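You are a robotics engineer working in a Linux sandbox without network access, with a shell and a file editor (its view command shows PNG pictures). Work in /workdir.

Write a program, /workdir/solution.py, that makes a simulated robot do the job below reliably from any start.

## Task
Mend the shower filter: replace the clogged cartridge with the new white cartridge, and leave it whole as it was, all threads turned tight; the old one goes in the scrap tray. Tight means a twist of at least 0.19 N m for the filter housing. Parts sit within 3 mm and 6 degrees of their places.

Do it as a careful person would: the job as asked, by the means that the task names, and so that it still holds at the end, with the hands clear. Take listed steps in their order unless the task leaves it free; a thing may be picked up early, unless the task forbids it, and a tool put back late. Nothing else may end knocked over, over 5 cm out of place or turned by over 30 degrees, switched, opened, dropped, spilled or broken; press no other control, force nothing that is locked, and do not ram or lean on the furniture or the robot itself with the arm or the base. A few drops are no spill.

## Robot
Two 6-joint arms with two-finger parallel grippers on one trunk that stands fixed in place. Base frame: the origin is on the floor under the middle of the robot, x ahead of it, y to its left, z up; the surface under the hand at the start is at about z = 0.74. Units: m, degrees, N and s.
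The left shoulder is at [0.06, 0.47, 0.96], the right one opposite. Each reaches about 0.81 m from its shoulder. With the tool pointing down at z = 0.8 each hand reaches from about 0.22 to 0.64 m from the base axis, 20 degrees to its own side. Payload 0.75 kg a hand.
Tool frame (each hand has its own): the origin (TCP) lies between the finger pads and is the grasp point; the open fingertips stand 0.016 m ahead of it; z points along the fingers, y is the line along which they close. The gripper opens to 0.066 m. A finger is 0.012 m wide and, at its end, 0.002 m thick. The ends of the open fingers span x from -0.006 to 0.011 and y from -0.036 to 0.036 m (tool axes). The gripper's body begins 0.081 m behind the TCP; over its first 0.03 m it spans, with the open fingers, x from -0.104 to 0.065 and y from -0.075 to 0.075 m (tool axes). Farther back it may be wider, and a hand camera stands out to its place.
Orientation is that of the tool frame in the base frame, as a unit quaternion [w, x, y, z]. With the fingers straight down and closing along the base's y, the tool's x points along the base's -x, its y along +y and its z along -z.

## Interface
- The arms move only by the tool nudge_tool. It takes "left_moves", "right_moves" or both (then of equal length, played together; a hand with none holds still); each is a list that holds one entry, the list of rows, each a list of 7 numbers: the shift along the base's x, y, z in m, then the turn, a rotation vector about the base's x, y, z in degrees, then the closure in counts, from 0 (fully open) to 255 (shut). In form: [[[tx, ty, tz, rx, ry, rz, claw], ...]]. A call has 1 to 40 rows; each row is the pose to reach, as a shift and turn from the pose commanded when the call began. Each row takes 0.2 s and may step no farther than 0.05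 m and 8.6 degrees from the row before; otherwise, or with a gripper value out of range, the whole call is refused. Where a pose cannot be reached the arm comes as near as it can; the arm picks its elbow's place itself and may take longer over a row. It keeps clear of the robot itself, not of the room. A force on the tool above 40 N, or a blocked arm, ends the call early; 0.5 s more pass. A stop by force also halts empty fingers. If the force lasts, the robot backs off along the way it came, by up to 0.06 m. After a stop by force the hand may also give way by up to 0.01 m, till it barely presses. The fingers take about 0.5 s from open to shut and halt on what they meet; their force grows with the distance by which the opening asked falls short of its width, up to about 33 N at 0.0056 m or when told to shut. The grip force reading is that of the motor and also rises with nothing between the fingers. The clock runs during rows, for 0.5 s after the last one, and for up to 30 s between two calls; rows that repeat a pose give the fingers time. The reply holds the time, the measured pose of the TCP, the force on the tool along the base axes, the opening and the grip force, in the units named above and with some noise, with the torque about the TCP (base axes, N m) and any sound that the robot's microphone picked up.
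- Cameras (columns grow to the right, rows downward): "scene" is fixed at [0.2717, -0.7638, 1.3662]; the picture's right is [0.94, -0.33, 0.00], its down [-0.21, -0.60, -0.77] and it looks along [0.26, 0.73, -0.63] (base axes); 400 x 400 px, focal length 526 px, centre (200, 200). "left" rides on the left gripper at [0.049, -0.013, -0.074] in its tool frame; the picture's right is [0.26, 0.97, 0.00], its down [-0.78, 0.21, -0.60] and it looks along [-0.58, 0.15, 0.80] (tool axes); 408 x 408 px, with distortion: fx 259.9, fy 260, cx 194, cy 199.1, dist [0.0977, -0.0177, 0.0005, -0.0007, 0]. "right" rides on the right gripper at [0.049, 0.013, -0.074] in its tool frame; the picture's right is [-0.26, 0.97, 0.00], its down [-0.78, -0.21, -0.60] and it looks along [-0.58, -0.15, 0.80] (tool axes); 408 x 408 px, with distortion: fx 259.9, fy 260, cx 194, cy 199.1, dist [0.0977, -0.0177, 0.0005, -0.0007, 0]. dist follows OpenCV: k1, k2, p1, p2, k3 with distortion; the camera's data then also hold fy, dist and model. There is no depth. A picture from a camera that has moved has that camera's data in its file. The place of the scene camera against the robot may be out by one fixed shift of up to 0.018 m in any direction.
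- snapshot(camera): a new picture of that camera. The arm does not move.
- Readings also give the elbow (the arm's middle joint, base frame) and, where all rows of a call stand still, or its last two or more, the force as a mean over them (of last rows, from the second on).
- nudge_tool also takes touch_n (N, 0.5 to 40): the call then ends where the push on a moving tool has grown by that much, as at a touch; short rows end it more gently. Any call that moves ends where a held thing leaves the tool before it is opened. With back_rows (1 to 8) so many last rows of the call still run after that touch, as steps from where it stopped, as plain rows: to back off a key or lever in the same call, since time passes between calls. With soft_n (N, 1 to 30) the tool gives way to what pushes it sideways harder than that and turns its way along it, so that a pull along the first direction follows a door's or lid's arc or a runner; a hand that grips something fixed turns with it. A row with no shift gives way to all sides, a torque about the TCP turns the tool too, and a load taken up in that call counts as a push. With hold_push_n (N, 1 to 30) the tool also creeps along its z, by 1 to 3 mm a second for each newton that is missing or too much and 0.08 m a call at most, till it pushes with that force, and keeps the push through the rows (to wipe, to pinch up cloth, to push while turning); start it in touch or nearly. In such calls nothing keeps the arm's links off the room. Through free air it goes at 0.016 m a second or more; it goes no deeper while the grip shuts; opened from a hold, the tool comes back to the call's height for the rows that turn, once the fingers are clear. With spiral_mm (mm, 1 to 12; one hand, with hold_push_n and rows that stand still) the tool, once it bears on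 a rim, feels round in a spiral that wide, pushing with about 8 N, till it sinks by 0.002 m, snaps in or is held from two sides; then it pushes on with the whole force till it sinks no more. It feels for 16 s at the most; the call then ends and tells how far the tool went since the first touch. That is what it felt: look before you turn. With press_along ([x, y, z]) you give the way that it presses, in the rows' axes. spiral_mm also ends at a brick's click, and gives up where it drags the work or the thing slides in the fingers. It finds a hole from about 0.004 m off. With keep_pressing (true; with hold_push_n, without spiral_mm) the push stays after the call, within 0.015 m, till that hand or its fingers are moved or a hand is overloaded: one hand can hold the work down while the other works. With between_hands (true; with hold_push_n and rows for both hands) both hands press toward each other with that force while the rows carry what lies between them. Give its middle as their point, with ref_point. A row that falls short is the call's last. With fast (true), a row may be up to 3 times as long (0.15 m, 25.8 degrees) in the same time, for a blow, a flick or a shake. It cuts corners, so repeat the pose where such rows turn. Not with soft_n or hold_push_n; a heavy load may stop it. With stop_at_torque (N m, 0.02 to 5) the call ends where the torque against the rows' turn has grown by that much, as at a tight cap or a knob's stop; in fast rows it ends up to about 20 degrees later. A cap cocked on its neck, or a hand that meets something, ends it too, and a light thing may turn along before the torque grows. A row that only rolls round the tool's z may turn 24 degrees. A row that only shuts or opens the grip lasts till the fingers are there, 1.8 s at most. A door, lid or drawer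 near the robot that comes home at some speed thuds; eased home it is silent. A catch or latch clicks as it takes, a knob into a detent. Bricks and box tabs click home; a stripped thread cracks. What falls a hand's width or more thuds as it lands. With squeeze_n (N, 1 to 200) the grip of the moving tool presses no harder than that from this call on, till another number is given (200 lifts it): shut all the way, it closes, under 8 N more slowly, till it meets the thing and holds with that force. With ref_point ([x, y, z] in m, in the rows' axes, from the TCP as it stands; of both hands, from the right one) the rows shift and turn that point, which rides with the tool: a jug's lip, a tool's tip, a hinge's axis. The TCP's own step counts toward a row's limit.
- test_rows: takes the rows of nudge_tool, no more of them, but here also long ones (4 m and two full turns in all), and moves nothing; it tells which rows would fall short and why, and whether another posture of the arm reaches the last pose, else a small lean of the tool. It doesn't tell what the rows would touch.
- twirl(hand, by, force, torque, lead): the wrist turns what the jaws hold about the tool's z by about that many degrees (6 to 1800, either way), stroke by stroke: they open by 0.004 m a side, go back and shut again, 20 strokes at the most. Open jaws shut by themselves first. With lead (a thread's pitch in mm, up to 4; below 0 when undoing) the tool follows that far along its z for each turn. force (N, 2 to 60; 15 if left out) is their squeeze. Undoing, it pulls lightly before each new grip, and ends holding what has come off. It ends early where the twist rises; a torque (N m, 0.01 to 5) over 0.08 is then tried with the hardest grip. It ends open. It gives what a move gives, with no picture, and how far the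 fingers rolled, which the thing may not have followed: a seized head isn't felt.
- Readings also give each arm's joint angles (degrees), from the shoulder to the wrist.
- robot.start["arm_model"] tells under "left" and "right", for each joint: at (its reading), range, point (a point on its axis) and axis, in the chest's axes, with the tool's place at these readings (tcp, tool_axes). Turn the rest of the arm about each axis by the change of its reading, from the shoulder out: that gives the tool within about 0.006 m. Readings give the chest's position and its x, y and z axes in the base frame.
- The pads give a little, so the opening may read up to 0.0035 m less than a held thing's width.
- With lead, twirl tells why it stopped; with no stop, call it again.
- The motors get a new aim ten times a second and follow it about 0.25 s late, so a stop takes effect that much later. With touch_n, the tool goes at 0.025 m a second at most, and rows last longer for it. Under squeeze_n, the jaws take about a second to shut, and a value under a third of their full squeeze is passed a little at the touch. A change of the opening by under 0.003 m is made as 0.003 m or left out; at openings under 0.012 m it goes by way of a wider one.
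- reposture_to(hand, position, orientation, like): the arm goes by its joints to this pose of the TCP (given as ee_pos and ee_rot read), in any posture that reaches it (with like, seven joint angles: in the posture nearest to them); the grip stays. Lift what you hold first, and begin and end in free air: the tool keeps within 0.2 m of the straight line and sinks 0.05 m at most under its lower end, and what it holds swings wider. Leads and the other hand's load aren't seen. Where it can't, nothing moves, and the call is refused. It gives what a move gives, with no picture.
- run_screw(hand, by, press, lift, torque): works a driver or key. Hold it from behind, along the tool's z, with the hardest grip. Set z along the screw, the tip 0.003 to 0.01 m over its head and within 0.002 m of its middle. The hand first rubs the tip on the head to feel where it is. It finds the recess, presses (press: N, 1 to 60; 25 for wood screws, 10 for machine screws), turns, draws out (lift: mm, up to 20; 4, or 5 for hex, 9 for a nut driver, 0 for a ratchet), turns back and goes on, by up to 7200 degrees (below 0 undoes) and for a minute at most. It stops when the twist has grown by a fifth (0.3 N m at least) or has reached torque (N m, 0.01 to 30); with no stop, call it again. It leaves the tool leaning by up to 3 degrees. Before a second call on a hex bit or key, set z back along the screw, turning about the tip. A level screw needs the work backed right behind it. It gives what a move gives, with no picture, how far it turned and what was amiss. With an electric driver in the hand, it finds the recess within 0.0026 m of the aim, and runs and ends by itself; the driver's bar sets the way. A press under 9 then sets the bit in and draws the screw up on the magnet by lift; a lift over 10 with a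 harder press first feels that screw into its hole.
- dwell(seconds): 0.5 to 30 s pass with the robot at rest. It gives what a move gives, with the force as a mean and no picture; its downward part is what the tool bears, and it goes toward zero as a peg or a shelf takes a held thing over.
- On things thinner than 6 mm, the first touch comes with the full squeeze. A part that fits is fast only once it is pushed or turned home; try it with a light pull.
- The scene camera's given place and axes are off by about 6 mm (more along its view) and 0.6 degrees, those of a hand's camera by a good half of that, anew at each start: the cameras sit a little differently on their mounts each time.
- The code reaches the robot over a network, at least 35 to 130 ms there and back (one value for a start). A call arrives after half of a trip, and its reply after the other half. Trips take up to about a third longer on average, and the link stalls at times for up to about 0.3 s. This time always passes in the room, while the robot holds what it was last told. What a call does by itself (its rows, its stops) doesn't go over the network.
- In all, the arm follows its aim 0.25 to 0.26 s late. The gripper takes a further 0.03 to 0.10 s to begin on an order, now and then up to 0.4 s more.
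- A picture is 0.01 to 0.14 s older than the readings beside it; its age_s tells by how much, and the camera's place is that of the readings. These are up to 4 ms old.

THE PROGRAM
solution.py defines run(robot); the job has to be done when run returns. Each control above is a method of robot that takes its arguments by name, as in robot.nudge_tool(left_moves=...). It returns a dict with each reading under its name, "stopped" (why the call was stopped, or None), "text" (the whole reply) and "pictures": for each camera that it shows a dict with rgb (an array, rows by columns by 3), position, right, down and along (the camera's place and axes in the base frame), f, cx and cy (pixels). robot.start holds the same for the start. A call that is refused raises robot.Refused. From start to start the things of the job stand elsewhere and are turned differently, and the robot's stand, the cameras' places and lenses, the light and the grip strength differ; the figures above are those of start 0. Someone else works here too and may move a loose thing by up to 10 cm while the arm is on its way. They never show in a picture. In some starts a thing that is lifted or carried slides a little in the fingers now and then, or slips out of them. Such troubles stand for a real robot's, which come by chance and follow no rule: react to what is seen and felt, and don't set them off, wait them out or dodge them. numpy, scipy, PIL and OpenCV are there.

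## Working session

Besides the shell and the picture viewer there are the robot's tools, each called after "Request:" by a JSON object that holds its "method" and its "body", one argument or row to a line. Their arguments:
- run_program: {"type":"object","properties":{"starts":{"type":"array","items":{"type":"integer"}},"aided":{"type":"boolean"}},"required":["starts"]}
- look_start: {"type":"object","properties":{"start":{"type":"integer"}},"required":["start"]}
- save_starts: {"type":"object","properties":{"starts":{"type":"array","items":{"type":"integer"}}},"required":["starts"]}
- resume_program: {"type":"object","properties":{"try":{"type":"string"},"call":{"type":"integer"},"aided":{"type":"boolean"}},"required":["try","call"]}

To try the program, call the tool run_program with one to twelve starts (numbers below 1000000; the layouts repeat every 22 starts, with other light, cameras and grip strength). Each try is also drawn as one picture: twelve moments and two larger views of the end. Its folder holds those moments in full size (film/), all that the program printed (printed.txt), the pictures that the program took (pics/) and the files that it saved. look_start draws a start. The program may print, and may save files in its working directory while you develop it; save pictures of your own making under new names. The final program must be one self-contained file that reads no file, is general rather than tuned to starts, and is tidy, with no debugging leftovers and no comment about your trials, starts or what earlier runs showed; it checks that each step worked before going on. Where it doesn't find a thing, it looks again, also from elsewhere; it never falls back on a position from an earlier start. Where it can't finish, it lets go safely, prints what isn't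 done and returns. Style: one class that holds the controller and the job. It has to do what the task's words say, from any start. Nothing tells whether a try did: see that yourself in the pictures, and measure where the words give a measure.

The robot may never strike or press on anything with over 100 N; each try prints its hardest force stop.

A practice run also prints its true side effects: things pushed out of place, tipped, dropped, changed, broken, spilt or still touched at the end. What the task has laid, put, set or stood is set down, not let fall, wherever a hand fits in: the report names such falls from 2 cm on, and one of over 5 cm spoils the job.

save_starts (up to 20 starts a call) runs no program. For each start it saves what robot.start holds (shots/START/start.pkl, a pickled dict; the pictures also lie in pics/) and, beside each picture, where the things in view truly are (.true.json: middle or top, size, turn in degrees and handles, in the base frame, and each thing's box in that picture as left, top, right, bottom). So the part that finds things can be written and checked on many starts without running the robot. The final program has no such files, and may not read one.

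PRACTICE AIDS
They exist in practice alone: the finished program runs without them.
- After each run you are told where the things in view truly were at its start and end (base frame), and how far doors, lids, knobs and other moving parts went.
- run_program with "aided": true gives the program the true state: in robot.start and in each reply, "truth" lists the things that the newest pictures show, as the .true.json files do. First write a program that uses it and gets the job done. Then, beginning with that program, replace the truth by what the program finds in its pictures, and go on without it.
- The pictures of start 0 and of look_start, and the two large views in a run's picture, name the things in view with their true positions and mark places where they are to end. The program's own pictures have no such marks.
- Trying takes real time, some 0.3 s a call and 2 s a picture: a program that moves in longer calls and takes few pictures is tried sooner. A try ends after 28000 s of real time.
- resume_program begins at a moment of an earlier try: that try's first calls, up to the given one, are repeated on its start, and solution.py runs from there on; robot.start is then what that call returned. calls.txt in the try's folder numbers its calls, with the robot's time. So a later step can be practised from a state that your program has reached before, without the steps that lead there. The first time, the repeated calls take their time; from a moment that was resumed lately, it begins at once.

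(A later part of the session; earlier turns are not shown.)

```bash
cd /workdir/dev && ls && wc -l p_*.py && cat p_head.py
```

```text
__pycache__
ba.py
ba2.py
base.py
c1.pkl
c1.py
c10.py
c11.py
c2.py
c3.pkl
c3.py
c4.py
c5.py
c6.py
c7.py
c8.py
c9.py
cal.pkl
core.py
core_v1.py
drive.py
e1.py
e2.pkl
e2.py
e3.py
ed.py
f1.py
harness.py
jl.py
m_left0.png
m_left1.png
m_right0.png
m_right1.png
m_scene0.png
m_scene1.png
mk.sh
mont.py
montage.py
nm.py
off.py
p_head.py
p_job.py
p_see.py
sfm.py
t1.py
t2.py
t3.py
tr_006_start15.pkl
tr_006_start2.pkl
v.png
vis.py
z.py
z1.png
z2.png
  532 p_head.py
  415 p_job.py
  243 p_see.py
 1190 total
"""Mends a shower filter: swaps its clogged cartridge for the new one and closes it tight.

Each arm first calibrates its joints and camera on the printed leaflet. The right hand then takes
the filter apart and puts it together again; it keeps the loose head from turning by pressing it
onto the table. The left hand carries the clogged cartridge on to the scrap tray.
"""
from collections import namedtuple

import cv2
import numpy as np
from scipy.ndimage import binary_opening, distance_transform_edt, gaussian_filter1d, label
from scipy.spatial.transform import Rotation

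DEG = np.pi / 180
UP = np.array([0.0, 0.0, 1.0])
DOWN = np.diag([-1.0, 1.0, -1.0])

# The arms: friction play and stiffness of the six joints, and the wrist's reach.
HANDS = ("left", "right")
JOINTS = [0, 1, 3, 4, 5, 6]
PLAY = np.array([0.15, 0.75, 0.45, 0.17, 0.17, 0.2]) * DEG
STIFFNESS = np.array([43.0, 265.0, 227.0, 78.0, 37.0, 10.4])
REACH, HAND_LENGTH, ROLL = 0.586, 0.2, 140.0
OPEN, SHUT = 0, 255
REST = {"left": [0.33, 0.33, 1.03], "right": [0.36, -0.42, 1.03]}

# The hand, in the tool frame: fingertip corners, one finger's outline, and boxes that hold it all.
FINGER_CORNERS = np.array([[0.00775, 0.033, 0.0145], [0.00775, -0.033, 0.0145]])
FINGER = np.array([[x, y, 0.016] for x in (-0.005, 0.009) for y in (0.033, 0.036)]
                  + [[x, y, -0.045] for x in (-0.024, 0.026) for y in (0.032, 0.072)])
HAND_BOXES = np.array([[[-0.012, -0.045, -0.02], [0.016, 0.045, 0.016]],
                       [[-0.03, -0.07, -0.081], [0.03, 0.07, -0.02]],
                       [[0.025, -0.045, -0.1], [0.07, 0.045, -0.06]],
                       [[-0.104, -0.075, -0.25], [0.065, 0.075, -0.081]]])

# Expected errors of the camera's seat (shift, turn) and of the six joints' readings.
ERROR_SCALE = np.r_[0.003, 0.003, 0.006, np.array([0.35, 0.35, 0.35, 2.0, 0.4, 0.4, 3.0, 3.0, 3.0]) * DEG]

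# Poses from which the table is looked over: x, y, z, yaw and two leans.
SWEEP = {
    "left": [(0.40, 0.30, 1.03, -30, 0, 12), (0.44, 0.20, 0.97, -70, -8, -14), (0.31, 0.16, 0.96, -35, 10, -22),
             (0.34, 0.14, 1.05, -10, 0, 20), (0.42, 0.08, 1.02, -40, 0, -18), (0.36, 0.02, 0.96, -45, -10, 0),
             (0.32, -0.02, 1.02, 0, 8, -8), (0.32, -0.04, 0.98, -25, -8, -22)],
    "right": [(0.36, -0.50, 1.05, 0, 0, 18), (0.36, -0.44, 1.04, 40, 0, 0), (0.43, -0.34, 0.96, 60, 10, -8),
              (0.31, -0.30, 0.96, 10, -10, -20), (0.35, -0.28, 1.05, 10, 0, 22), (0.42, -0.22, 1.03, 20, 0, -18),
              (0.34, -0.16, 0.96, 35, 10, 2), (0.40, -0.10, 1.02, -20, -8, -4), (0.32, -0.08, 1.04, 10, 0, 18),
              (0.30, -0.02, 0.98, -10, 8, -20)],
}
SWEEP_SHIFTS = (0.0, 0.035, -0.03)
WORK_AREA, TRAY_AREA = np.array([0.5, -0.22]), np.array([0.5, 0.15])

# The parts: radii of the top's rim and hole, height, width, and how far below the top they are held.
Shape = namedtuple("Shape", "rim hole height width depth")
CARTRIDGE = Shape(0.0238, 0.0065, 0.025, 0.047, 0.002)
SHAPES = {"white": CARTRIDGE, "black": CARTRIDGE, "green": CARTRIDGE, "clogged": CARTRIDGE,
          "housing": Shape(0.0234, 0.0, 0.103, 0.058, 0.028), "rod": Shape(0.0054, 0.0037, 0.123, 0.011, 0.0),
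          "filter": Shape(0.0234, 0.0, 0.133, 0.058, 0.028)}
TABLE, TRAY_FLOOR = 0.74, 0.004
SEAT_HEIGHT, CLOSED_HEIGHT, THREAD_TRAVEL = 0.042, 0.133, 0.005
PORT_HEIGHT, PORT_SPAN = 0.015, 0.091

# Forces (N) that tell of a touch and that hold the head down; torques (N m) aimed at and accepted.
TOUCH, PRESS = 8.0, 20.0
TIGHT, TIGHT_ENOUGH = 0.42, 0.30


def turn(rotvec):
    return Rotation.from_rotvec(rotvec).as_matrix()


def rotvec(matrix):
    return Rotation.from_matrix(matrix).as_rotvec()


def attitude(yaw, lean=(0.0, 0.0)):
    """Tool axes: fingers down, leaned about the base's x and y, then turned by yaw."""
    return turn(UP * yaw * DEG) @ turn([lean[0] * DEG, lean[1] * DEG, 0.0]) @ DOWN


def apart(first, second):
    """Distance as seen from above."""
    return np.linalg.norm(np.asarray(first)[..., :2] - np.asarray(second)[..., :2], axis=-1)


def at_height(place, height):
    return np.r_[place[:2], height]


def wrap(angle, period=360.0):
    return (angle + period / 2) % period - period / 2


def likeness(name, colours):
    """How well colours, taken against the table's, suit a thing: 0 to 1."""
    grey = np.maximum(colours.mean(axis=-1), 0.05)
    red, green, blue = np.moveaxis(colours, -1, 0) / grey
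    neutral = np.clip(1.5 - np.ptp(colours, axis=-1) / grey / 0.2, 0, 1)
    return np.nan_to_num(np.clip({
        "housing": (blue - red) / 0.3,
        "green": (green - np.maximum(red, blue)) / 0.15,
        "clogged": np.minimum(np.minimum(red - green, green - blue) / 0.1, (0.65 - red + green) / 0.15),
        "black": neutral * np.minimum((0.9 - grey) / 0.25, 1),
        "white": neutral * np.minimum((grey - 0.75) / 0.3, 1),
        "table": neutral * np.minimum((grey - 0.6) / 0.2, 1),
        "tray": (red - green - 0.4) / 0.3,
        "brass": np.minimum((green - blue - 0.3) / 0.2, (red - green) / 0.1),
        "rod": grey / grey,
    }[name], 0, 1))


def largest(mask):
    """The largest connected patch of a mask."""
    labels, count = label(mask)
    return labels == 1 + np.bincount(labels.ravel(), minlength=count + 2)[1:].argmax()


def filled_hull(shape, cells):
    """A mask of the convex hull of some (row, column) cells."""
    mask = np.zeros(shape, np.uint8)
    if len(cells):
        cv2.fillConvexPoly(mask, cv2.convexHull(np.int32(cells)[:, ::-1].copy()), 1)
    return mask > 0


def robust_fit(misses, scale, noise, rounds=12):
    """Gauss-Newton from zero with a prior of the given scale; far outliers count little."""
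    x = np.zeros(len(scale))
    for _ in range(rounds):
        miss = misses(x * scale)
        slope = np.transpose([(misses((x + 1e-3 * unit) * scale) - miss) / 1e-3 for unit in np.eye(len(x))])
        weight = 1 / (1 + (miss / max(noise, 2.5 * np.median(np.abs(miss)))) ** 2) / noise ** 2
        step = np.linalg.solve(slope.T @ (weight[:, None] * slope) + np.eye(len(x)), slope.T @ (weight * miss) + x)
        x = x - step / max(1.0, np.abs(step).max() / 1.5)
    return x * scale, np.median(np.abs(miss))


class FilterMender:
    """The controller and the job.

    A setback that can be made good raises InterruptedError; one that ends the job, RuntimeError.
    """

    def __init__(self, robot):
        self.robot = robot
        self.reading = robot.start
        self.model = robot.start["arm_model"]
        self.chest = np.array(robot.start["chest position"])
        self.shoulder = {hand: self.chest + self.model[hand]["point"][1] for hand in HANDS}
        self.offsets = {hand: np.zeros(6) for hand in HANDS}
        self.mount = {hand: np.zeros(6) for hand in HANDS}
        self.sag = {hand: np.zeros(6) for hand in HANDS}
        self.lead = {hand: np.zeros(6) for hand in HANDS}
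        self.claw = {hand: OPEN for hand in HANDS}
        self.command, self.aim, self.table_colour = {}, {}, {}
        self.push = 0.0
        self.table = TABLE
        self.tops = {}
        self.mounted = [None, None, None, "housing"]
        self.order = []
        self.held, self.pitch = None, 0
        self.leaflet = np.zeros((0, 3))
        self.tray = self.room = self.origin = self.heading = self.closed = None

    # Kinematics

    def chain(self, hand, angles):
        """Joint points, joint axes, TCP and tool axes for six joint angles."""
        model = self.model[hand]
        spin, shift, points, axes = np.eye(3), self.chest, [], []
        for joint, angle in zip(JOINTS, angles):
            axis = np.array(model["axis"][joint]) / np.linalg.norm(model["axis"][joint])
            point = np.array(model["point"][joint])
            points.append(spin @ point + shift)
            axes.append(spin @ axis)
            step = turn(axis * (angle - model["at"][joint] * DEG))
            shift = shift + spin @ (point - step @ point)
            spin = spin @ step
        tool = Rotation.from_matrix(np.transpose(model["tool_axes"])).as_matrix()
        return np.array(points), np.array(axes), spin @ model["tcp"] + shift, spin @ tool

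    def solve(self, hand, position, axes, angles):
        """Joint angles near the given ones that put the tool at a pose."""
        for _ in range(40):
            points, joint_axes, tcp, tool = self.chain(hand, angles)
            error = np.r_[position - tcp, 0.3 * rotvec(axes @ tool.T)]
            if np.abs(error).max() < 1e-5:
                break
            jacobian = np.r_[np.cross(joint_axes, tcp - points).T, 0.3 * joint_axes.T]
            step = np.linalg.solve(jacobian.T @ jacobian + 1e-5 * np.eye(6), jacobian.T @ error)
            angles = angles + step / max(1.0, np.abs(step).max() / 0.3)
        return angles

    def read_pose(self, hand):
        w, x, y, z = self.reading[hand + "_ee_rot"]
        return np.array(self.reading[hand + "_ee_pos"]), Rotation.from_quat([x, y, z, w]).as_matrix()

    def read_angles(self, hand):
        coarse = np.array(self.reading[hand + "_joint angles"])[JOINTS] * DEG
        return self.solve(hand, *self.read_pose(hand), coarse)

    def pose(self, hand):
        """Where the tool truly is."""
        return self.chain(hand, self.read_angles(hand) + self.offsets[hand])[2:]

    def bearing(self, hand, place):
        """The direction from the shoulder to a place, in degrees."""
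        x, y = place[:2] - self.shoulder[hand][:2]
        return np.arctan2(y, x) / DEG

    def reaches(self, hand, position, yaw, lean):
        return np.linalg.norm(position - HAND_LENGTH * attitude(yaw, lean)[:, 2] - self.shoulder[hand]) <= REACH

    def lean_for(self, hand, position, yaw, pitch):
        """The fingers' lean at a position: the pitch, and as much more outward as it takes to get there."""
        outward = turn(UP * (self.bearing(hand, position) - yaw) * DEG)[:2, :2] @ [0, -1]
        leans = [[0, -pitch] + more * outward for more in range(0, 40, 3)]
        return next((lean for lean in leans if self.reaches(hand, position, yaw, lean)), leans[-1])

    # Motion

    def home(self, hand):
        """Sends the arm to its rest by an absolute pose, so that the commanded pose is known."""
        self.reading = self.robot.reposture_to(hand=hand, position=REST[hand], orientation=[0.0, 0.0, 1.0, 0.0],
                                               like=self.reading[hand + "_joint angles"])
        self.command[hand] = np.array(REST[hand]), DOWN
        self.sag[hand] = self.read_angles(hand) - self.solve(hand, *self.command[hand], self.read_angles(hand))
        self.reaim(hand)

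    def reaim(self, hand):
        """Makes the tool's present pose the aim."""
        position, axes = self.pose(hand)
        bearing = self.bearing(hand, position)
        yaw = bearing + wrap(np.arctan2(-axes[0, 1], axes[1, 1]) / DEG - bearing)
        self.aim[hand] = np.r_[position, yaw, rotvec(turn(-UP * yaw * DEG) @ axes @ DOWN)[:2] / DEG]

    def nudge(self, hand, rows):
        self.reading = self.robot.nudge_tool(**{hand + "_moves": [rows]})
        if self.reading["stopped"]:
            self.command[hand], self.push = self.read_pose(hand), 0.0
            self.reaim(hand)
            raise InterruptedError(self.reading["stopped"])

    def send(self, hand, postures):
        """Plays commanded joint postures as rows."""
        poses = []
        last_position, last_axes = self.command[hand]
        for angles in postures:
            position, axes = self.chain(hand, angles)[2:]
            shift, spin = position - last_position, rotvec(axes @ last_axes.T)
            count = int(max(np.linalg.norm(shift) / 0.045, np.linalg.norm(spin) / (8.2 * DEG))) + 1
            poses += [(last_position + shift * k / count, turn(spin * k / count) @ last_axes)
                      for k in range(1, count + 1)]
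            last_position, last_axes = position, axes
        while poses:
            origin, frame = self.command[hand]
            rows = []
            for position, axes in poses[:40]:
                spin = rotvec(axes @ frame.T) / DEG
                if np.linalg.norm(spin) > 170:
                    break
                rows.append([*map(float, position - origin), *map(float, spin), self.claw[hand]])
            self.nudge(hand, rows)
            self.command[hand], poses = poses[len(rows) - 1], poses[len(rows):]

    def posture(self, hand, aim, near):
        """Joint readings at which the tool truly is at aim (x, y, z, yaw, two leans)."""
        offsets = self.offsets[hand]
        return self.solve(hand, aim[:3], attitude(aim[3], aim[4:]), near + offsets) - offsets

    def bias(self, hand, angles):
        """What a command must add to the joints to make up for their sag and to bear down with the push."""
        points, axes, tcp, _ = self.chain(hand, angles + self.offsets[hand])
        return -self.push * np.cross(axes, tcp - points)[:, 2] / STIFFNESS - self.sag[hand]

    def learn_sag(self, hand, commanded):
        error = self.read_angles(hand) - commanded
        self.sag[hand] = np.clip(self.sag[hand], error - PLAY, error + PLAY)

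    def move(self, hand, position=None, yaw=None, lean=None, speed=0.15, free=True):
        """Moves the tool on a straight line, leading each joint by its friction while it is in free air."""
        start = self.aim[hand]
        goal = np.r_[start[:3] if position is None else position, start[3] if yaw is None else yaw,
                     start[4:] if lean is None else lean]
        span = goal - start
        count = int(max(np.linalg.norm(span[:3]) / speed, np.linalg.norm(span[3:]) / 38.0) / 0.2) + 1
        shares = np.r_[0.4, np.arange(1, count)] / count if count > 2 else np.arange(1, count) / count
        angles = self.posture(hand, start, self.read_angles(hand))
        postures = []
        for share in [*shares, 1 - 0.35 / count, 1.0]:
            following = self.posture(hand, start + share * span, angles)
            step, angles = following - angles, following
            moving = np.abs(step) > 0.01 * DEG
            self.lead[hand] = np.where(moving, np.sign(step) * PLAY, self.lead[hand]) * free
            postures.append(angles + self.lead[hand] + self.bias(hand, angles))
        self.aim[hand] = goal
        sag = self.sag[hand]
        self.send(hand, postures)
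        if free:
            self.learn_sag(hand, postures[-1])
        return sag

    def settle(self, hand, sideways=0.0007, upright=0.002):
        """Creeps the joints onto the aim and slackens them there."""
        aim = self.aim[hand]
        goal = self.posture(hand, aim, self.read_angles(hand))
        for attempt in range(12):
            position, axes = self.pose(hand)
            askew = np.linalg.norm(rotvec(axes @ attitude(aim[3], aim[4:]).T)[:2]) / DEG
            if max(apart(position, aim) / sideways, abs(position[2] - aim[2]) / upright, askew / 0.4) < 1 + attempt / 12:
                break
            slack = goal - self.sag[hand]
            led = slack + PLAY * np.clip((goal - self.read_angles(hand)) / (0.1 * DEG), -1, 1)
            self.send(hand, [led, led, slack])
            self.lead[hand] = np.zeros(6)
            self.learn_sag(hand, led)

    def hold(self, hand, rows=1):
        """Rests at the aim with slack joints and the present push."""
        angles = self.posture(hand, self.aim[hand], self.read_angles(hand))
        self.lead[hand] = np.zeros(6)
        self.send(hand, [angles + self.bias(hand, angles)] * rows)

    def relax(self, hand):
        """Takes all strain out of the arm where it is."""
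        self.push = 0.0
        for _ in range(2):
            self.aim[hand][:3] = self.pose(hand)[0]
            self.hold(hand, 2)

    def press(self, hand, force):
        """Bears down on what the hand holds until the arm reads about that force."""
        self.aim[hand][:3] = self.pose(hand)[0]
        self.push = max(self.push, 0.75 * force)
        for _ in range(4):
            self.hold(hand, 3)
            short = force - self.reading[hand + "_contact_force"][2]
            if short < 2 or self.push > force + 12:
                break
            self.push += min(short, 7.0)

    def twisting(self, hand):
        """The torque with which the hand turns clockwise, from the motors and from the roll joint's lag."""
        angles = self.read_angles(hand)
        lag = self.solve(hand, *self.command[hand], angles)[5] - angles[5]
        axis = self.chain(hand, angles)[1][5]
        return (self.reading[hand + "_ft_torque"][2] - STIFFNESS[5] * lag * axis[2]) / 2

    def lower(self, hand, height, step=0.005):
        """Goes down step by step to a height; tells whether something bore the tool before that."""
        while self.aim[hand][2] > height + 1e-6:
            sag = self.move(hand, at_height(self.aim[hand], max(height, self.aim[hand][2] - step)), speed=0.04)
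            bearing = self.reading[hand + "_contact_force"][2]
            if bearing > TOUCH / 2:
                self.sag[hand] = sag
            if bearing > TOUCH:
                return True
        return False

    def grip(self, hand, claw):
        self.claw[hand] = claw
        self.nudge(hand, [[0.0] * 6 + [claw]])

    # Cameras

    def look(self, hand):
        """A picture of the hand's camera, with the arm's joints as they stood."""
        self.hold(hand)
        return self.frame(hand, self.robot.snapshot(camera=hand)["pictures"][hand])

    def frame(self, hand, picture):
        points, axes, tcp, tool = self.chain(hand, self.read_angles(hand))
        basis = np.transpose([picture["right"], picture["down"], picture["along"]])
        return {
            "hand": hand, "rgb": picture["rgb"], "joints": (points, axes), "tool": (tcp, tool),
            "soft": cv2.GaussianBlur(picture["rgb"].astype(np.float32), (0, 0), 0.7),
            "centre": np.array(picture["position"]), "basis": Rotation.from_matrix(basis).as_matrix(),
            "lens": np.array([[picture["f"], 0, picture["cx"]],
                              [0, picture.get("fy", picture["f"]), picture["cy"]], [0, 0, 1.0]]),
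            "dist": np.array(picture.get("dist", np.zeros(5)), float),
        }

    def sweep(self, hand, shift=0.0):
        """Pictures of the whole table."""
        self.move(hand, at_height(self.aim[hand], max(self.aim[hand][2], 0.92)))
        views = []
        for x, y, z, yaw, *lean in SWEEP[hand]:
            self.move(hand, [x + shift, y, z], yaw, lean)
            views.append(self.look(hand))
        return views

    def camera(self, view, offsets=None, mount=None):
        """The true centre and axes of the camera that took a view."""
        offsets = self.offsets[view["hand"]] if offsets is None else offsets
        mount = self.mount[view["hand"]] if mount is None else mount
        centre, basis = view["centre"] + view["basis"] @ mount[:3], view["basis"] @ turn(mount[3:])
        points, axes = view["joints"]
        for point, step in zip(points[::-1], turn(axes * offsets[:, None])[::-1]):
            centre, basis = point + step @ (centre - point), step @ basis
        return centre, basis

    @staticmethod
    def to_pixels(view, local):
        x, y = (local[..., :2] / np.maximum(local[..., 2:], 1e-3)).T
        k1, k2, p1, p2, k3 = view["dist"]
        r2 = np.minimum(x * x + y * y, 3.0)
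        gain = 1 + r2 * (k1 + r2 * (k2 + r2 * k3))
        u = x * gain + 2 * p1 * x * y + p2 * (r2 + 2 * x * x)
        v = y * gain + p1 * (r2 + 2 * y * y) + 2 * p2 * x * y
        lens = view["lens"]
        return np.array([u * lens[0, 0] + lens[0, 2], v * lens[1, 1] + lens[1, 2]]).T

    @staticmethod
    def to_rays(view, pixels):
        flat = cv2.undistortPoints(np.array(pixels, float).reshape(-1, 1, 2), view["lens"], view["dist"])
        return np.c_[flat[:, 0], np.ones(len(flat))]

    def project(self, view, points):
        centre, basis = self.camera(view)
        return self.to_pixels(view, (points - centre) @ basis)

    def sample(self, view, image, points):
        """An image's values where points of the room appear in a view; NaN outside the picture."""
        pixels = self.project(view, points.reshape(-1, 3)).reshape(*points.shape[:2], 2).clip(-9, 999)
        return cv2.remap(image, pixels.astype(np.float32), None, cv2.INTER_LINEAR, borderValue=(np.nan,) * 4)

    # Calibration

    @staticmethod
    def backdrop(views):
        """Each pixel at its brightest: only the fingers stay dark."""
        greys = [cv2.GaussianBlur(cv2.cvtColor(view["rgb"], cv2.COLOR_RGB2GRAY), (0, 0), 0.8) for view in views]
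        return np.sort(greys, axis=0)[-3:].mean(axis=0).astype(np.float32)

    def match(self, views):
        """Follows printed detail through the views; gives (view, track, ray) per sighting."""
        backdrop = self.backdrop(views)
        clear = cv2.erode((backdrop > 0.55 * np.percentile(backdrop, 75)).astype(np.uint8), np.ones((9, 9)))
        sift, matcher, found = cv2.SIFT_create(1200, contrastThreshold=0.02), cv2.BFMatcher(), []
        for view in views:
            grey = cv2.resize(cv2.cvtColor(view["rgb"], cv2.COLOR_RGB2GRAY), None, fx=2, fy=2,
                              interpolation=cv2.INTER_CUBIC)
            keys, marks = sift.detectAndCompute(grey, cv2.resize(clear * 255, None, fx=2, fy=2))
            pixels = np.array([key.pt for key in keys]).reshape(-1, 2) / 2 - 0.375
            found.append((self.to_rays(view, pixels), marks) if len(keys) > 12 else None)
        parent = {}

        def root(node):
            while parent.setdefault(node, node) != node:
                node = parent[node]
            return node

        usable = [index for index, entry in enumerate(found) if entry]
        for i in usable:
            for j in usable[:usable.index(i)]:
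                pairs = [(a.queryIdx, a.trainIdx) for a, b in matcher.knnMatch(found[i][1], found[j][1], k=2)
                         if a.distance < 0.7 * b.distance]
                if len(pairs) < 12:
                    continue
                first, second = np.transpose(pairs)
                _, agree = cv2.findHomography(found[i][0][first, :2], found[j][0][second, :2], cv2.RANSAC, 0.003)
                if agree is not None and agree.sum() >= 12:
                    for a, b in np.array(pairs)[agree.ravel() > 0]:
                        parent[root((i, a))] = root((j, b))
        tracks = {}
        for node in list(parent):
            tracks.setdefault(root(node), []).append(node)
        tracks = [track for track in tracks.values() if len({i for i, _ in track}) == len(track) >= 3]
        seen = [(i, number, found[i][0][k]) for number, track in enumerate(tracks) for i, k in track]
        return [np.array(column) for column in zip(*seen)]

    def triangulate(self, views, sightings, offsets, mount):
        """The tracked points, and how far each sighting misses its point, in pixels."""
        index, track, rays = sightings
        centres, bases = map(np.array, zip(*(self.camera(view, offsets, mount) for view in views)))
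        lines = np.einsum("nij,nj->ni", bases[index], rays / np.linalg.norm(rays, axis=1)[:, None])
        across = np.eye(3) - lines[:, :, None] * lines[:, None]
        left, right = np.zeros((track.max() + 1, 3, 3)), np.zeros((track.max() + 1, 3, 1))
        np.add.at(left, track, across)
        np.add.at(right, track, across @ centres[index][:, :, None])
        points = np.linalg.solve(left + 1e-9 * np.eye(3), right)[:, :, 0]
        local = np.einsum("nji,nj->ni", bases[index], points[track] - centres[index])
        return points, (local[:, :2] / local[:, 2:] - rays[:, :2]) * views[0]["lens"][0, 0]

    def nominal(self, views, points):
        """Points of the tool frame in the camera's frame, as the readings have it."""
        return np.mean([(view["tool"][0] + points @ view["tool"][1].T - view["centre"]) @ view["basis"]
                        for view in views], axis=0)

    def finger_corners(self, views):
        """Pixels of the two fingertip corners that lie nearest to the camera."""
        backdrop = self.backdrop(views)
        fine = cv2.resize(backdrop, None, fx=4, fy=4, interpolation=cv2.INTER_CUBIC)
        corners = []
        for corner in FINGER_CORNERS:
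            outward = [0.001, -0.001 * np.sign(corner[1]), 0.0004]
            guess, beyond = self.to_pixels(views[0], self.nominal(views, np.array([corner, corner + outward])))
            left, top = np.maximum(4 * (guess - 40), 0).astype(int)
            window = fine[top:top + 320, left:left + 320]
            dark = window < np.mean(np.percentile(window, [3, 70]))
            _, labels, stats, _ = cv2.connectedComponentsWithStats(dark.astype(np.uint8))
            pixels = np.argwhere(labels == 1 + stats[1:, cv2.CC_STAT_AREA].argmax())[:, ::-1]
            reach = pixels @ (beyond - guess) / np.linalg.norm(beyond - guess)
            corners.append((pixels[reach > reach.max() - 1.5].mean(axis=0) + [left, top] + 0.5) / 4 - 0.5)
        return np.array(corners)

    def calibrate(self, hand, views):
        """Fits the joints' offsets and the camera's seat; returns the tracked points, or None."""
        sightings = self.match(views)
        if not sightings or (np.bincount(sightings[0]) >= 15).sum() < 4:
            return None
        corners, nominal = self.finger_corners(views), self.nominal(views, FINGER_CORNERS)

        def finger_misses(mount):
            return (self.to_pixels(views[0], (nominal - mount[:3]) @ turn(mount[3:])) - corners).ravel()

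        mount, _ = robust_fit(finger_misses, ERROR_SCALE[:6], 0.5)
        guess = np.r_[mount, np.zeros(6)]

        def misses(change):
            errors = guess + change
            tracked = self.triangulate(views, sightings, errors[6:], errors[:6])[1].ravel()
            return np.r_[tracked, np.tile(finger_misses(errors[:6]), 2)]

        change, miss = robust_fit(misses, ERROR_SCALE, 0.6, rounds=18)
        if miss > 0.3:
            return None
        self.mount[hand], self.offsets[hand] = np.split(guess + change, 2)
        points, misfit = self.triangulate(views, sightings, self.offsets[hand], self.mount[hand])
        worst = np.zeros(len(points))
        np.maximum.at(worst, sightings[1], np.linalg.norm(misfit, axis=1))
        return points[worst < 1.0]
```

```bash
cd /workdir/dev && cat p_see.py
```

```text
    # Finding things

    def unhidden(self, view):
        """A view's colours against the table's, with NaN where the open fingers are."""
        colours = view["soft"] / self.table_colour[view["hand"]]
        mount = self.mount[view["hand"]]
        for side in (1, -1):
            outline = self.to_pixels(view, (self.nominal([view], FINGER * [1, side, 1]) - mount[:3]) @ turn(mount[3:]))
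            cv2.fillConvexPoly(colours, cv2.convexHull(np.int32(outline).copy()), (np.nan,) * 3)
        return colours

    def plan(self, views, centre, half, step):
        """The room from above at one height: a grid of points, and the colours that the views agree on."""
        across = np.arange(-half, half, step)
        grid = centre + np.stack(np.meshgrid(across, across, 0.0, indexing="ij"), axis=3)[:, :, 0]
        layers = np.sort([self.sample(view, self.unhidden(view), grid) for view in views], axis=0)
        count = np.isfinite(layers).sum(axis=0, keepdims=True)
        middles = np.maximum(np.concatenate([count - 1, count]) // 2, 0)
        return grid, np.take_along_axis(layers, middles, axis=0).mean(axis=0)

    def rim_edges(self, view, centre, radius, reach):
        """Per spoke of a level circle: how its edge shifts with x, y, z and radius, its miss, and a pixel's size."""
        angles = np.arange(0, 360, 5) * DEG
        spokes = np.c_[np.cos(angles), np.sin(angles), 0 * angles]
        steps = np.linspace(-reach, reach, 41)
        colours = self.sample(view, view["soft"], centre + spokes[:, None] * (radius + steps)[:, None])
        slope = np.linalg.norm(np.gradient(colours, steps, axis=1), axis=2)
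        slope = gaussian_filter1d(np.nan_to_num(slope), 2.0, axis=1)
        best = slope.argmax(axis=1).clip(1, 39)
        before, peak, after = (slope[np.arange(len(best)), best + k] for k in (-1, 0, 1))
        miss = steps[best] + reach / 40 * (before - after) / np.minimum(before + after - 2 * peak, -1e-6)
        sight = centre + spokes * radius - self.camera(view)[0]
        pixel = np.linalg.norm(sight, axis=1) / view["lens"][0, 0]
        good = np.isfinite(colours).all(axis=(1, 2)) & (peak >= np.maximum(before, after)) & (peak * pixel > 5)
        parallax = -(spokes * sight).sum(axis=1) / sight[:, 2]
        return np.c_[spokes[:, :2], parallax, np.ones(len(best)), miss, pixel][good]

    def fit_rim(self, views, centre, radius, reach, give):
        """Refines a level circle on its edges; give is the leeway of its height and radius.

        Returns the centre, the radius and the share of the rim that fits.
        """
        scale, change = np.r_[0.02, 0.02, give], np.zeros(4)
        for width in np.array([1.0, 0.7, 0.5, 0.5]) * reach:
            edges = np.concatenate([self.rim_edges(view, centre + change[:3], radius + change[3], width)
                                    for view in views])
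            slope, miss, pixel = edges[:, :4], edges[:, 4] + edges[:, :4] @ change, edges[:, 5]
            for tolerance in (4.0, 2.0, 1.0, 0.7, 0.5, 0.5):
                weight = 0.25 / pixel ** 2 / (1 + ((miss - slope @ change) / (tolerance * pixel)) ** 2) ** 2
                change = np.linalg.solve(slope.T @ (weight[:, None] * slope) + np.diag(scale ** -2.0),
                                         slope.T @ (weight * miss))
        share = (np.abs(miss - slope @ change) < pixel).sum() / (72 * len(views))
        return centre + change[:3], radius + change[3], share

    def ring_scores(self, name, colours, step):
        """For each cell of a plan, how much it looks like the middle of a part's top."""
        shape = SHAPES[name]
        along, across = (np.nan_to_num(slope) for slope in np.gradient(colours, axis=(0, 1)))
        tensor = np.array([(a * b).sum(axis=2) for a, b in ((along, along), (along, across), (across, across))])
        tensor /= tensor[0] + tensor[2] + 0.04 ** 2
        u, v = np.mgrid[-15:16, -15:16] * step
        distance = np.maximum(np.hypot(u, v), 1e-6)

        def mean(image, weights, factor=1.0):
            return cv2.filter2D(image, -1, weights * factor / weights.sum(), borderType=cv2.BORDER_CONSTANT)

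        def ring(radius):
            band = np.exp(-((distance - radius) / (0.8 * step)) ** 2)
            return sum(mean(part, band, k / distance ** 2) for part, k in zip(tensor, (u * u, 2 * u * v, v * v)))

        face = (distance > shape.hole + step) & (distance < shape.rim - step)
        inside = ring(shape.hole) if shape.hole else 1 - ring(0.6 * shape.rim)
        return ring(shape.rim) * (1 + inside) / 2 * mean(likeness(name, colours), face)

    def spot(self, name, views, near, half):
        """The middle of an upright part's top, if the views show it near a place and at that height."""
        shape = SHAPES[name]
        grid, colours = self.plan(views, near, half + 1.3 * shape.rim, shape.rim / 12)
        scores = self.ring_scores(name, colours, shape.rim / 12)
        self.score = scores.max(), 0
        if scores.max() < 0.36:
            return None
        rough = grid[np.unravel_index(scores.argmax(), scores.shape)]
        top, _, share = self.fit_rim(views, rough, shape.rim, min(0.004, shape.rim / 4), (0.003, 0.0002))
        self.score = scores.max(), share
        return top if share > 0.25 else None

    def spot_head(self, views, near, half, least=0.15):
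        """The middle of the filter head and the heading of its two brass ports, or None."""
        step = 0.0015
        plans = [self.plan([view], at_height(near, self.table + PORT_HEIGHT), half + 0.06, step) for view in views]
        shown = np.sum([np.isfinite(colours[..., 0]) for _, colours in plans], axis=0)
        brass = np.sum([likeness("brass", colours) for _, colours in plans], axis=0) / np.maximum(shown, 1)
        brass = cv2.GaussianBlur(brass, (0, 0), 0.005 / step)
        grid, best = plans[0][0], (0.0, None, None)
        within = np.abs(grid[..., :2] - near[:2]).max(axis=2) < half
        for heading in range(0, 180, 2):
            arm = np.round(turn(UP * heading * DEG)[:2, 0] * PORT_SPAN / 2 / step).astype(int)
            scores = np.sqrt(np.roll(brass, arm, (0, 1)) * np.roll(brass, -arm, (0, 1))) * within
            if scores.max() > best[0]:
                best = scores.max(), grid[np.unravel_index(scores.argmax(), scores.shape)], heading
        self.score = best[0], 0
        return best[1:] if best[0] > least else None

    def tray_depths(self, views):
        """A grid over the table, and how far within the outline of the red tray each of its points lies."""
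        step = 0.003
        grid, colours = self.plan(views, at_height(TRAY_AREA, self.table + 0.015), 0.4, step)
        red = largest(binary_opening(likeness("tray", colours) > 0.5))
        return grid.reshape(-1, 3), step * distance_transform_edt(filled_hull(red.shape, np.argwhere(red))).ravel()

    def spot_tray(self, views):
        """The place in the middle of the tray for a cartridge's top, or None."""
        points, depths = self.tray_depths(views)
        if depths.max() < 0.05:
            return None
        middle = points[depths > depths.max() - 0.01].mean(axis=0)
        return at_height(middle, self.table + TRAY_FLOOR + CARTRIDGE.height)

    def within_tray(self, view, place):
        points, depths = self.tray_depths([view])
        return depths[apart(points, place).argmin()] > CARTRIDGE.rim + 0.005

    def note_leaflet(self, points):
        """Spreads points over the leaning sheet on which the tracked print lies."""
        points = points[(points[:, 2] > TABLE + 0.02) & (apart(points, self.chest) < 1.1)]
        on_sheet = np.abs(points[:, 0] - np.median(points[:, 0])) < 0.15
        for tolerance in (0.05, 0.03, 0.02, 0.02):
            middle = points[on_sheet].mean(axis=0)
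            normal = np.linalg.svd(points[on_sheet] - middle, full_matrices=False)[2][2]
            on_sheet = np.abs((points - middle) @ normal) < tolerance
        level = np.cross(normal, UP) / np.linalg.norm(np.cross(normal, UP))
        rising = np.cross(level, normal) / np.cross(level, normal)[2]
        along = (points[on_sheet] - middle) @ level
        self.leaflet = np.array([middle + level * a + rising * (z - middle[2])
                                 for a in np.linspace(along.min() - 0.03, along.max() + 0.03, 20)
                                 for z in np.linspace(TABLE, TABLE + 0.27, 12)])

    def map_table(self, views):
        """Notes places on the table and how far each is from its edges, the tray and the leaflet."""
        step = 0.005
        grid, colours = self.plan(views, at_height(WORK_AREA, self.table), 0.5, step)
        bare = largest(binary_opening(likeness("table", colours) > 0.5, np.ones((5, 5))))
        known = np.any([apart(grid, top) < 0.17 for top in self.tops.values()], axis=0)
        free = filled_hull(bare.shape, np.argwhere(bare)) & (bare | known) & (likeness("tray", colours) < 0.5)
        behind = np.r_[self.leaflet, self.leaflet + [0.3, 0, 0]]
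        free &= ~filled_hull(bare.shape, (behind - grid[0, 0])[:, :2] / step)
        room = distance_transform_edt(np.pad(free, 1))[1:-1:2, 1:-1:2] * step
        self.room = grid[::2, ::2][room > 0.045], room[room > 0.045]

    # Planning

    def obstacles(self, name, place):
        """Balls (x, y, z, radius) that cover what is in the way of handling a part at a place."""
        balls = [[*point, 0.015] for point in self.leaflet]
        handled = self.tops["rod"] if name == "filter" else place
        for other, top in self.tops.items():
            if other != name and apart(top, handled) > 0.03:
                radius = SHAPES[other].width / 2 + 0.003
                heights = np.arange(top[2] - radius / 2, top[2] - SHAPES[other].height, -0.012)
                balls += [[*top[:2], z, radius] for z in heights]
                if other == "rod":
                    balls.append([*top[:2], self.table, 0.055])
        return np.array([ball for ball in balls if apart(ball, place) < 0.3]).reshape(-1, 4)

    def stance(self, hand, name, top, pitch, liking=None):
        """The yaw at which the hand reaches a part with the most room round it, or None."""
        tcp = top - UP * SHAPES[name].depth
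        above = at_height(top, self.table + 0.215) if name == "housing" else top + 0.05 * UP
        bearing = self.bearing(hand, top)
        balls = self.obstacles(name, top)
        best, best_score = None, -np.inf
        for yaw in bearing + np.arange(-ROLL - 10, ROLL + 11, 10):
            within = all(self.reaches(hand, position, yaw, (0, -pitch)) for position in (tcp, above))
            if not within or (pitch and abs(yaw - bearing) > 60):
                continue
            local = ((balls[:, :3] - tcp) @ attitude(yaw, (0, -pitch)))[:, None]
            gaps = np.linalg.norm(local - np.clip(local, HAND_BOXES[:, 0], HAND_BOXES[:, 1]), axis=2) - balls[:, 3:]
            room = gaps.min(initial=0.025)
            score = room - 5e-5 * abs(yaw - bearing if liking is None else wrap(yaw - liking, 180))
            if room > 0.004 and score > best_score:
                best, best_score = yaw, score
        return best

    def least_pitch(self, hand, name, *tops):
        """How far the fingers must lean outward to hold a part at all these places, or None."""
        for pitch in (0, 10, 18, 25, 32, 40):
            if all(self.stance(hand, name, top, pitch) is not None for top in tops):
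                return pitch
        return None

    def free_place(self, name, cost, suits, avoid=()):
        """The cheapest place on the table for a part's top that is clear of all else and suits."""
        places, room = self.room
        costs = cost(places) + 2 * np.maximum(0.08 - room, 0)
        others = [(other, top) for other, top in self.tops.items() if other != name and other not in self.mounted]
        for other, top in [*others, *avoid]:
            if (name, other) != ("filter", "rod"):
                tall = max(SHAPES[name].height, SHAPES[other].height) > 0.05
                gap = apart(places, top) - (0.105 if tall else 0.075)
                costs = np.where(gap > 0, costs + 3 * np.maximum(0.03 - gap, 0), np.inf)
        for index in np.argsort(costs)[:400]:
            top = places[index] + UP * SHAPES[name].height
            if np.isfinite(costs[index]) and suits(top):
                return top
        return None

    def handover(self):
        """A place that both hands reach."""
        def cost(places):
            return np.maximum(*(apart(places, self.shoulder[hand]) for hand in HANDS))

        def suits(top):
            return all(self.least_pitch(hand, "clogged", top) is not None for hand in HANDS)

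        return self.free_place("clogged", cost, suits)

    def parking(self, name, hand="right", pitch=0):
        """A place near the filter at which a part is out of the way."""
        def cost(places):
            return apart(places, self.tops["rod"]) + 3 * np.maximum(apart(places, self.shoulder[hand]) - 0.52, 0)

        def suits(top):
            return self.stance(hand, name, top, pitch) is not None

        passing = self.handover() if "clogged" not in self.order else None
        for avoid in ([] if passing is None else [("housing", passing)]), []:
            top = self.free_place(name, cost, suits, avoid)
            if top is not None:
                return top
        raise RuntimeError(f"there is no room on the table for the {name} part")

    def workplace(self):
        """The nearest place for the filter at which the right hand can lift the housing off upright."""
        def cost(places):
            return apart(places, self.tops["rod"]) + 9 * np.maximum(apart(places, self.shoulder["right"]) - 0.52, 0)

        def suits(top):
            passed = apart(np.linspace(self.tops["rod"], top, 20), self.tops["white"]).min()
            return passed > 0.08 and self.stance("right", "filter", top, 0) is not None

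        return self.free_place("filter", cost, suits)
```

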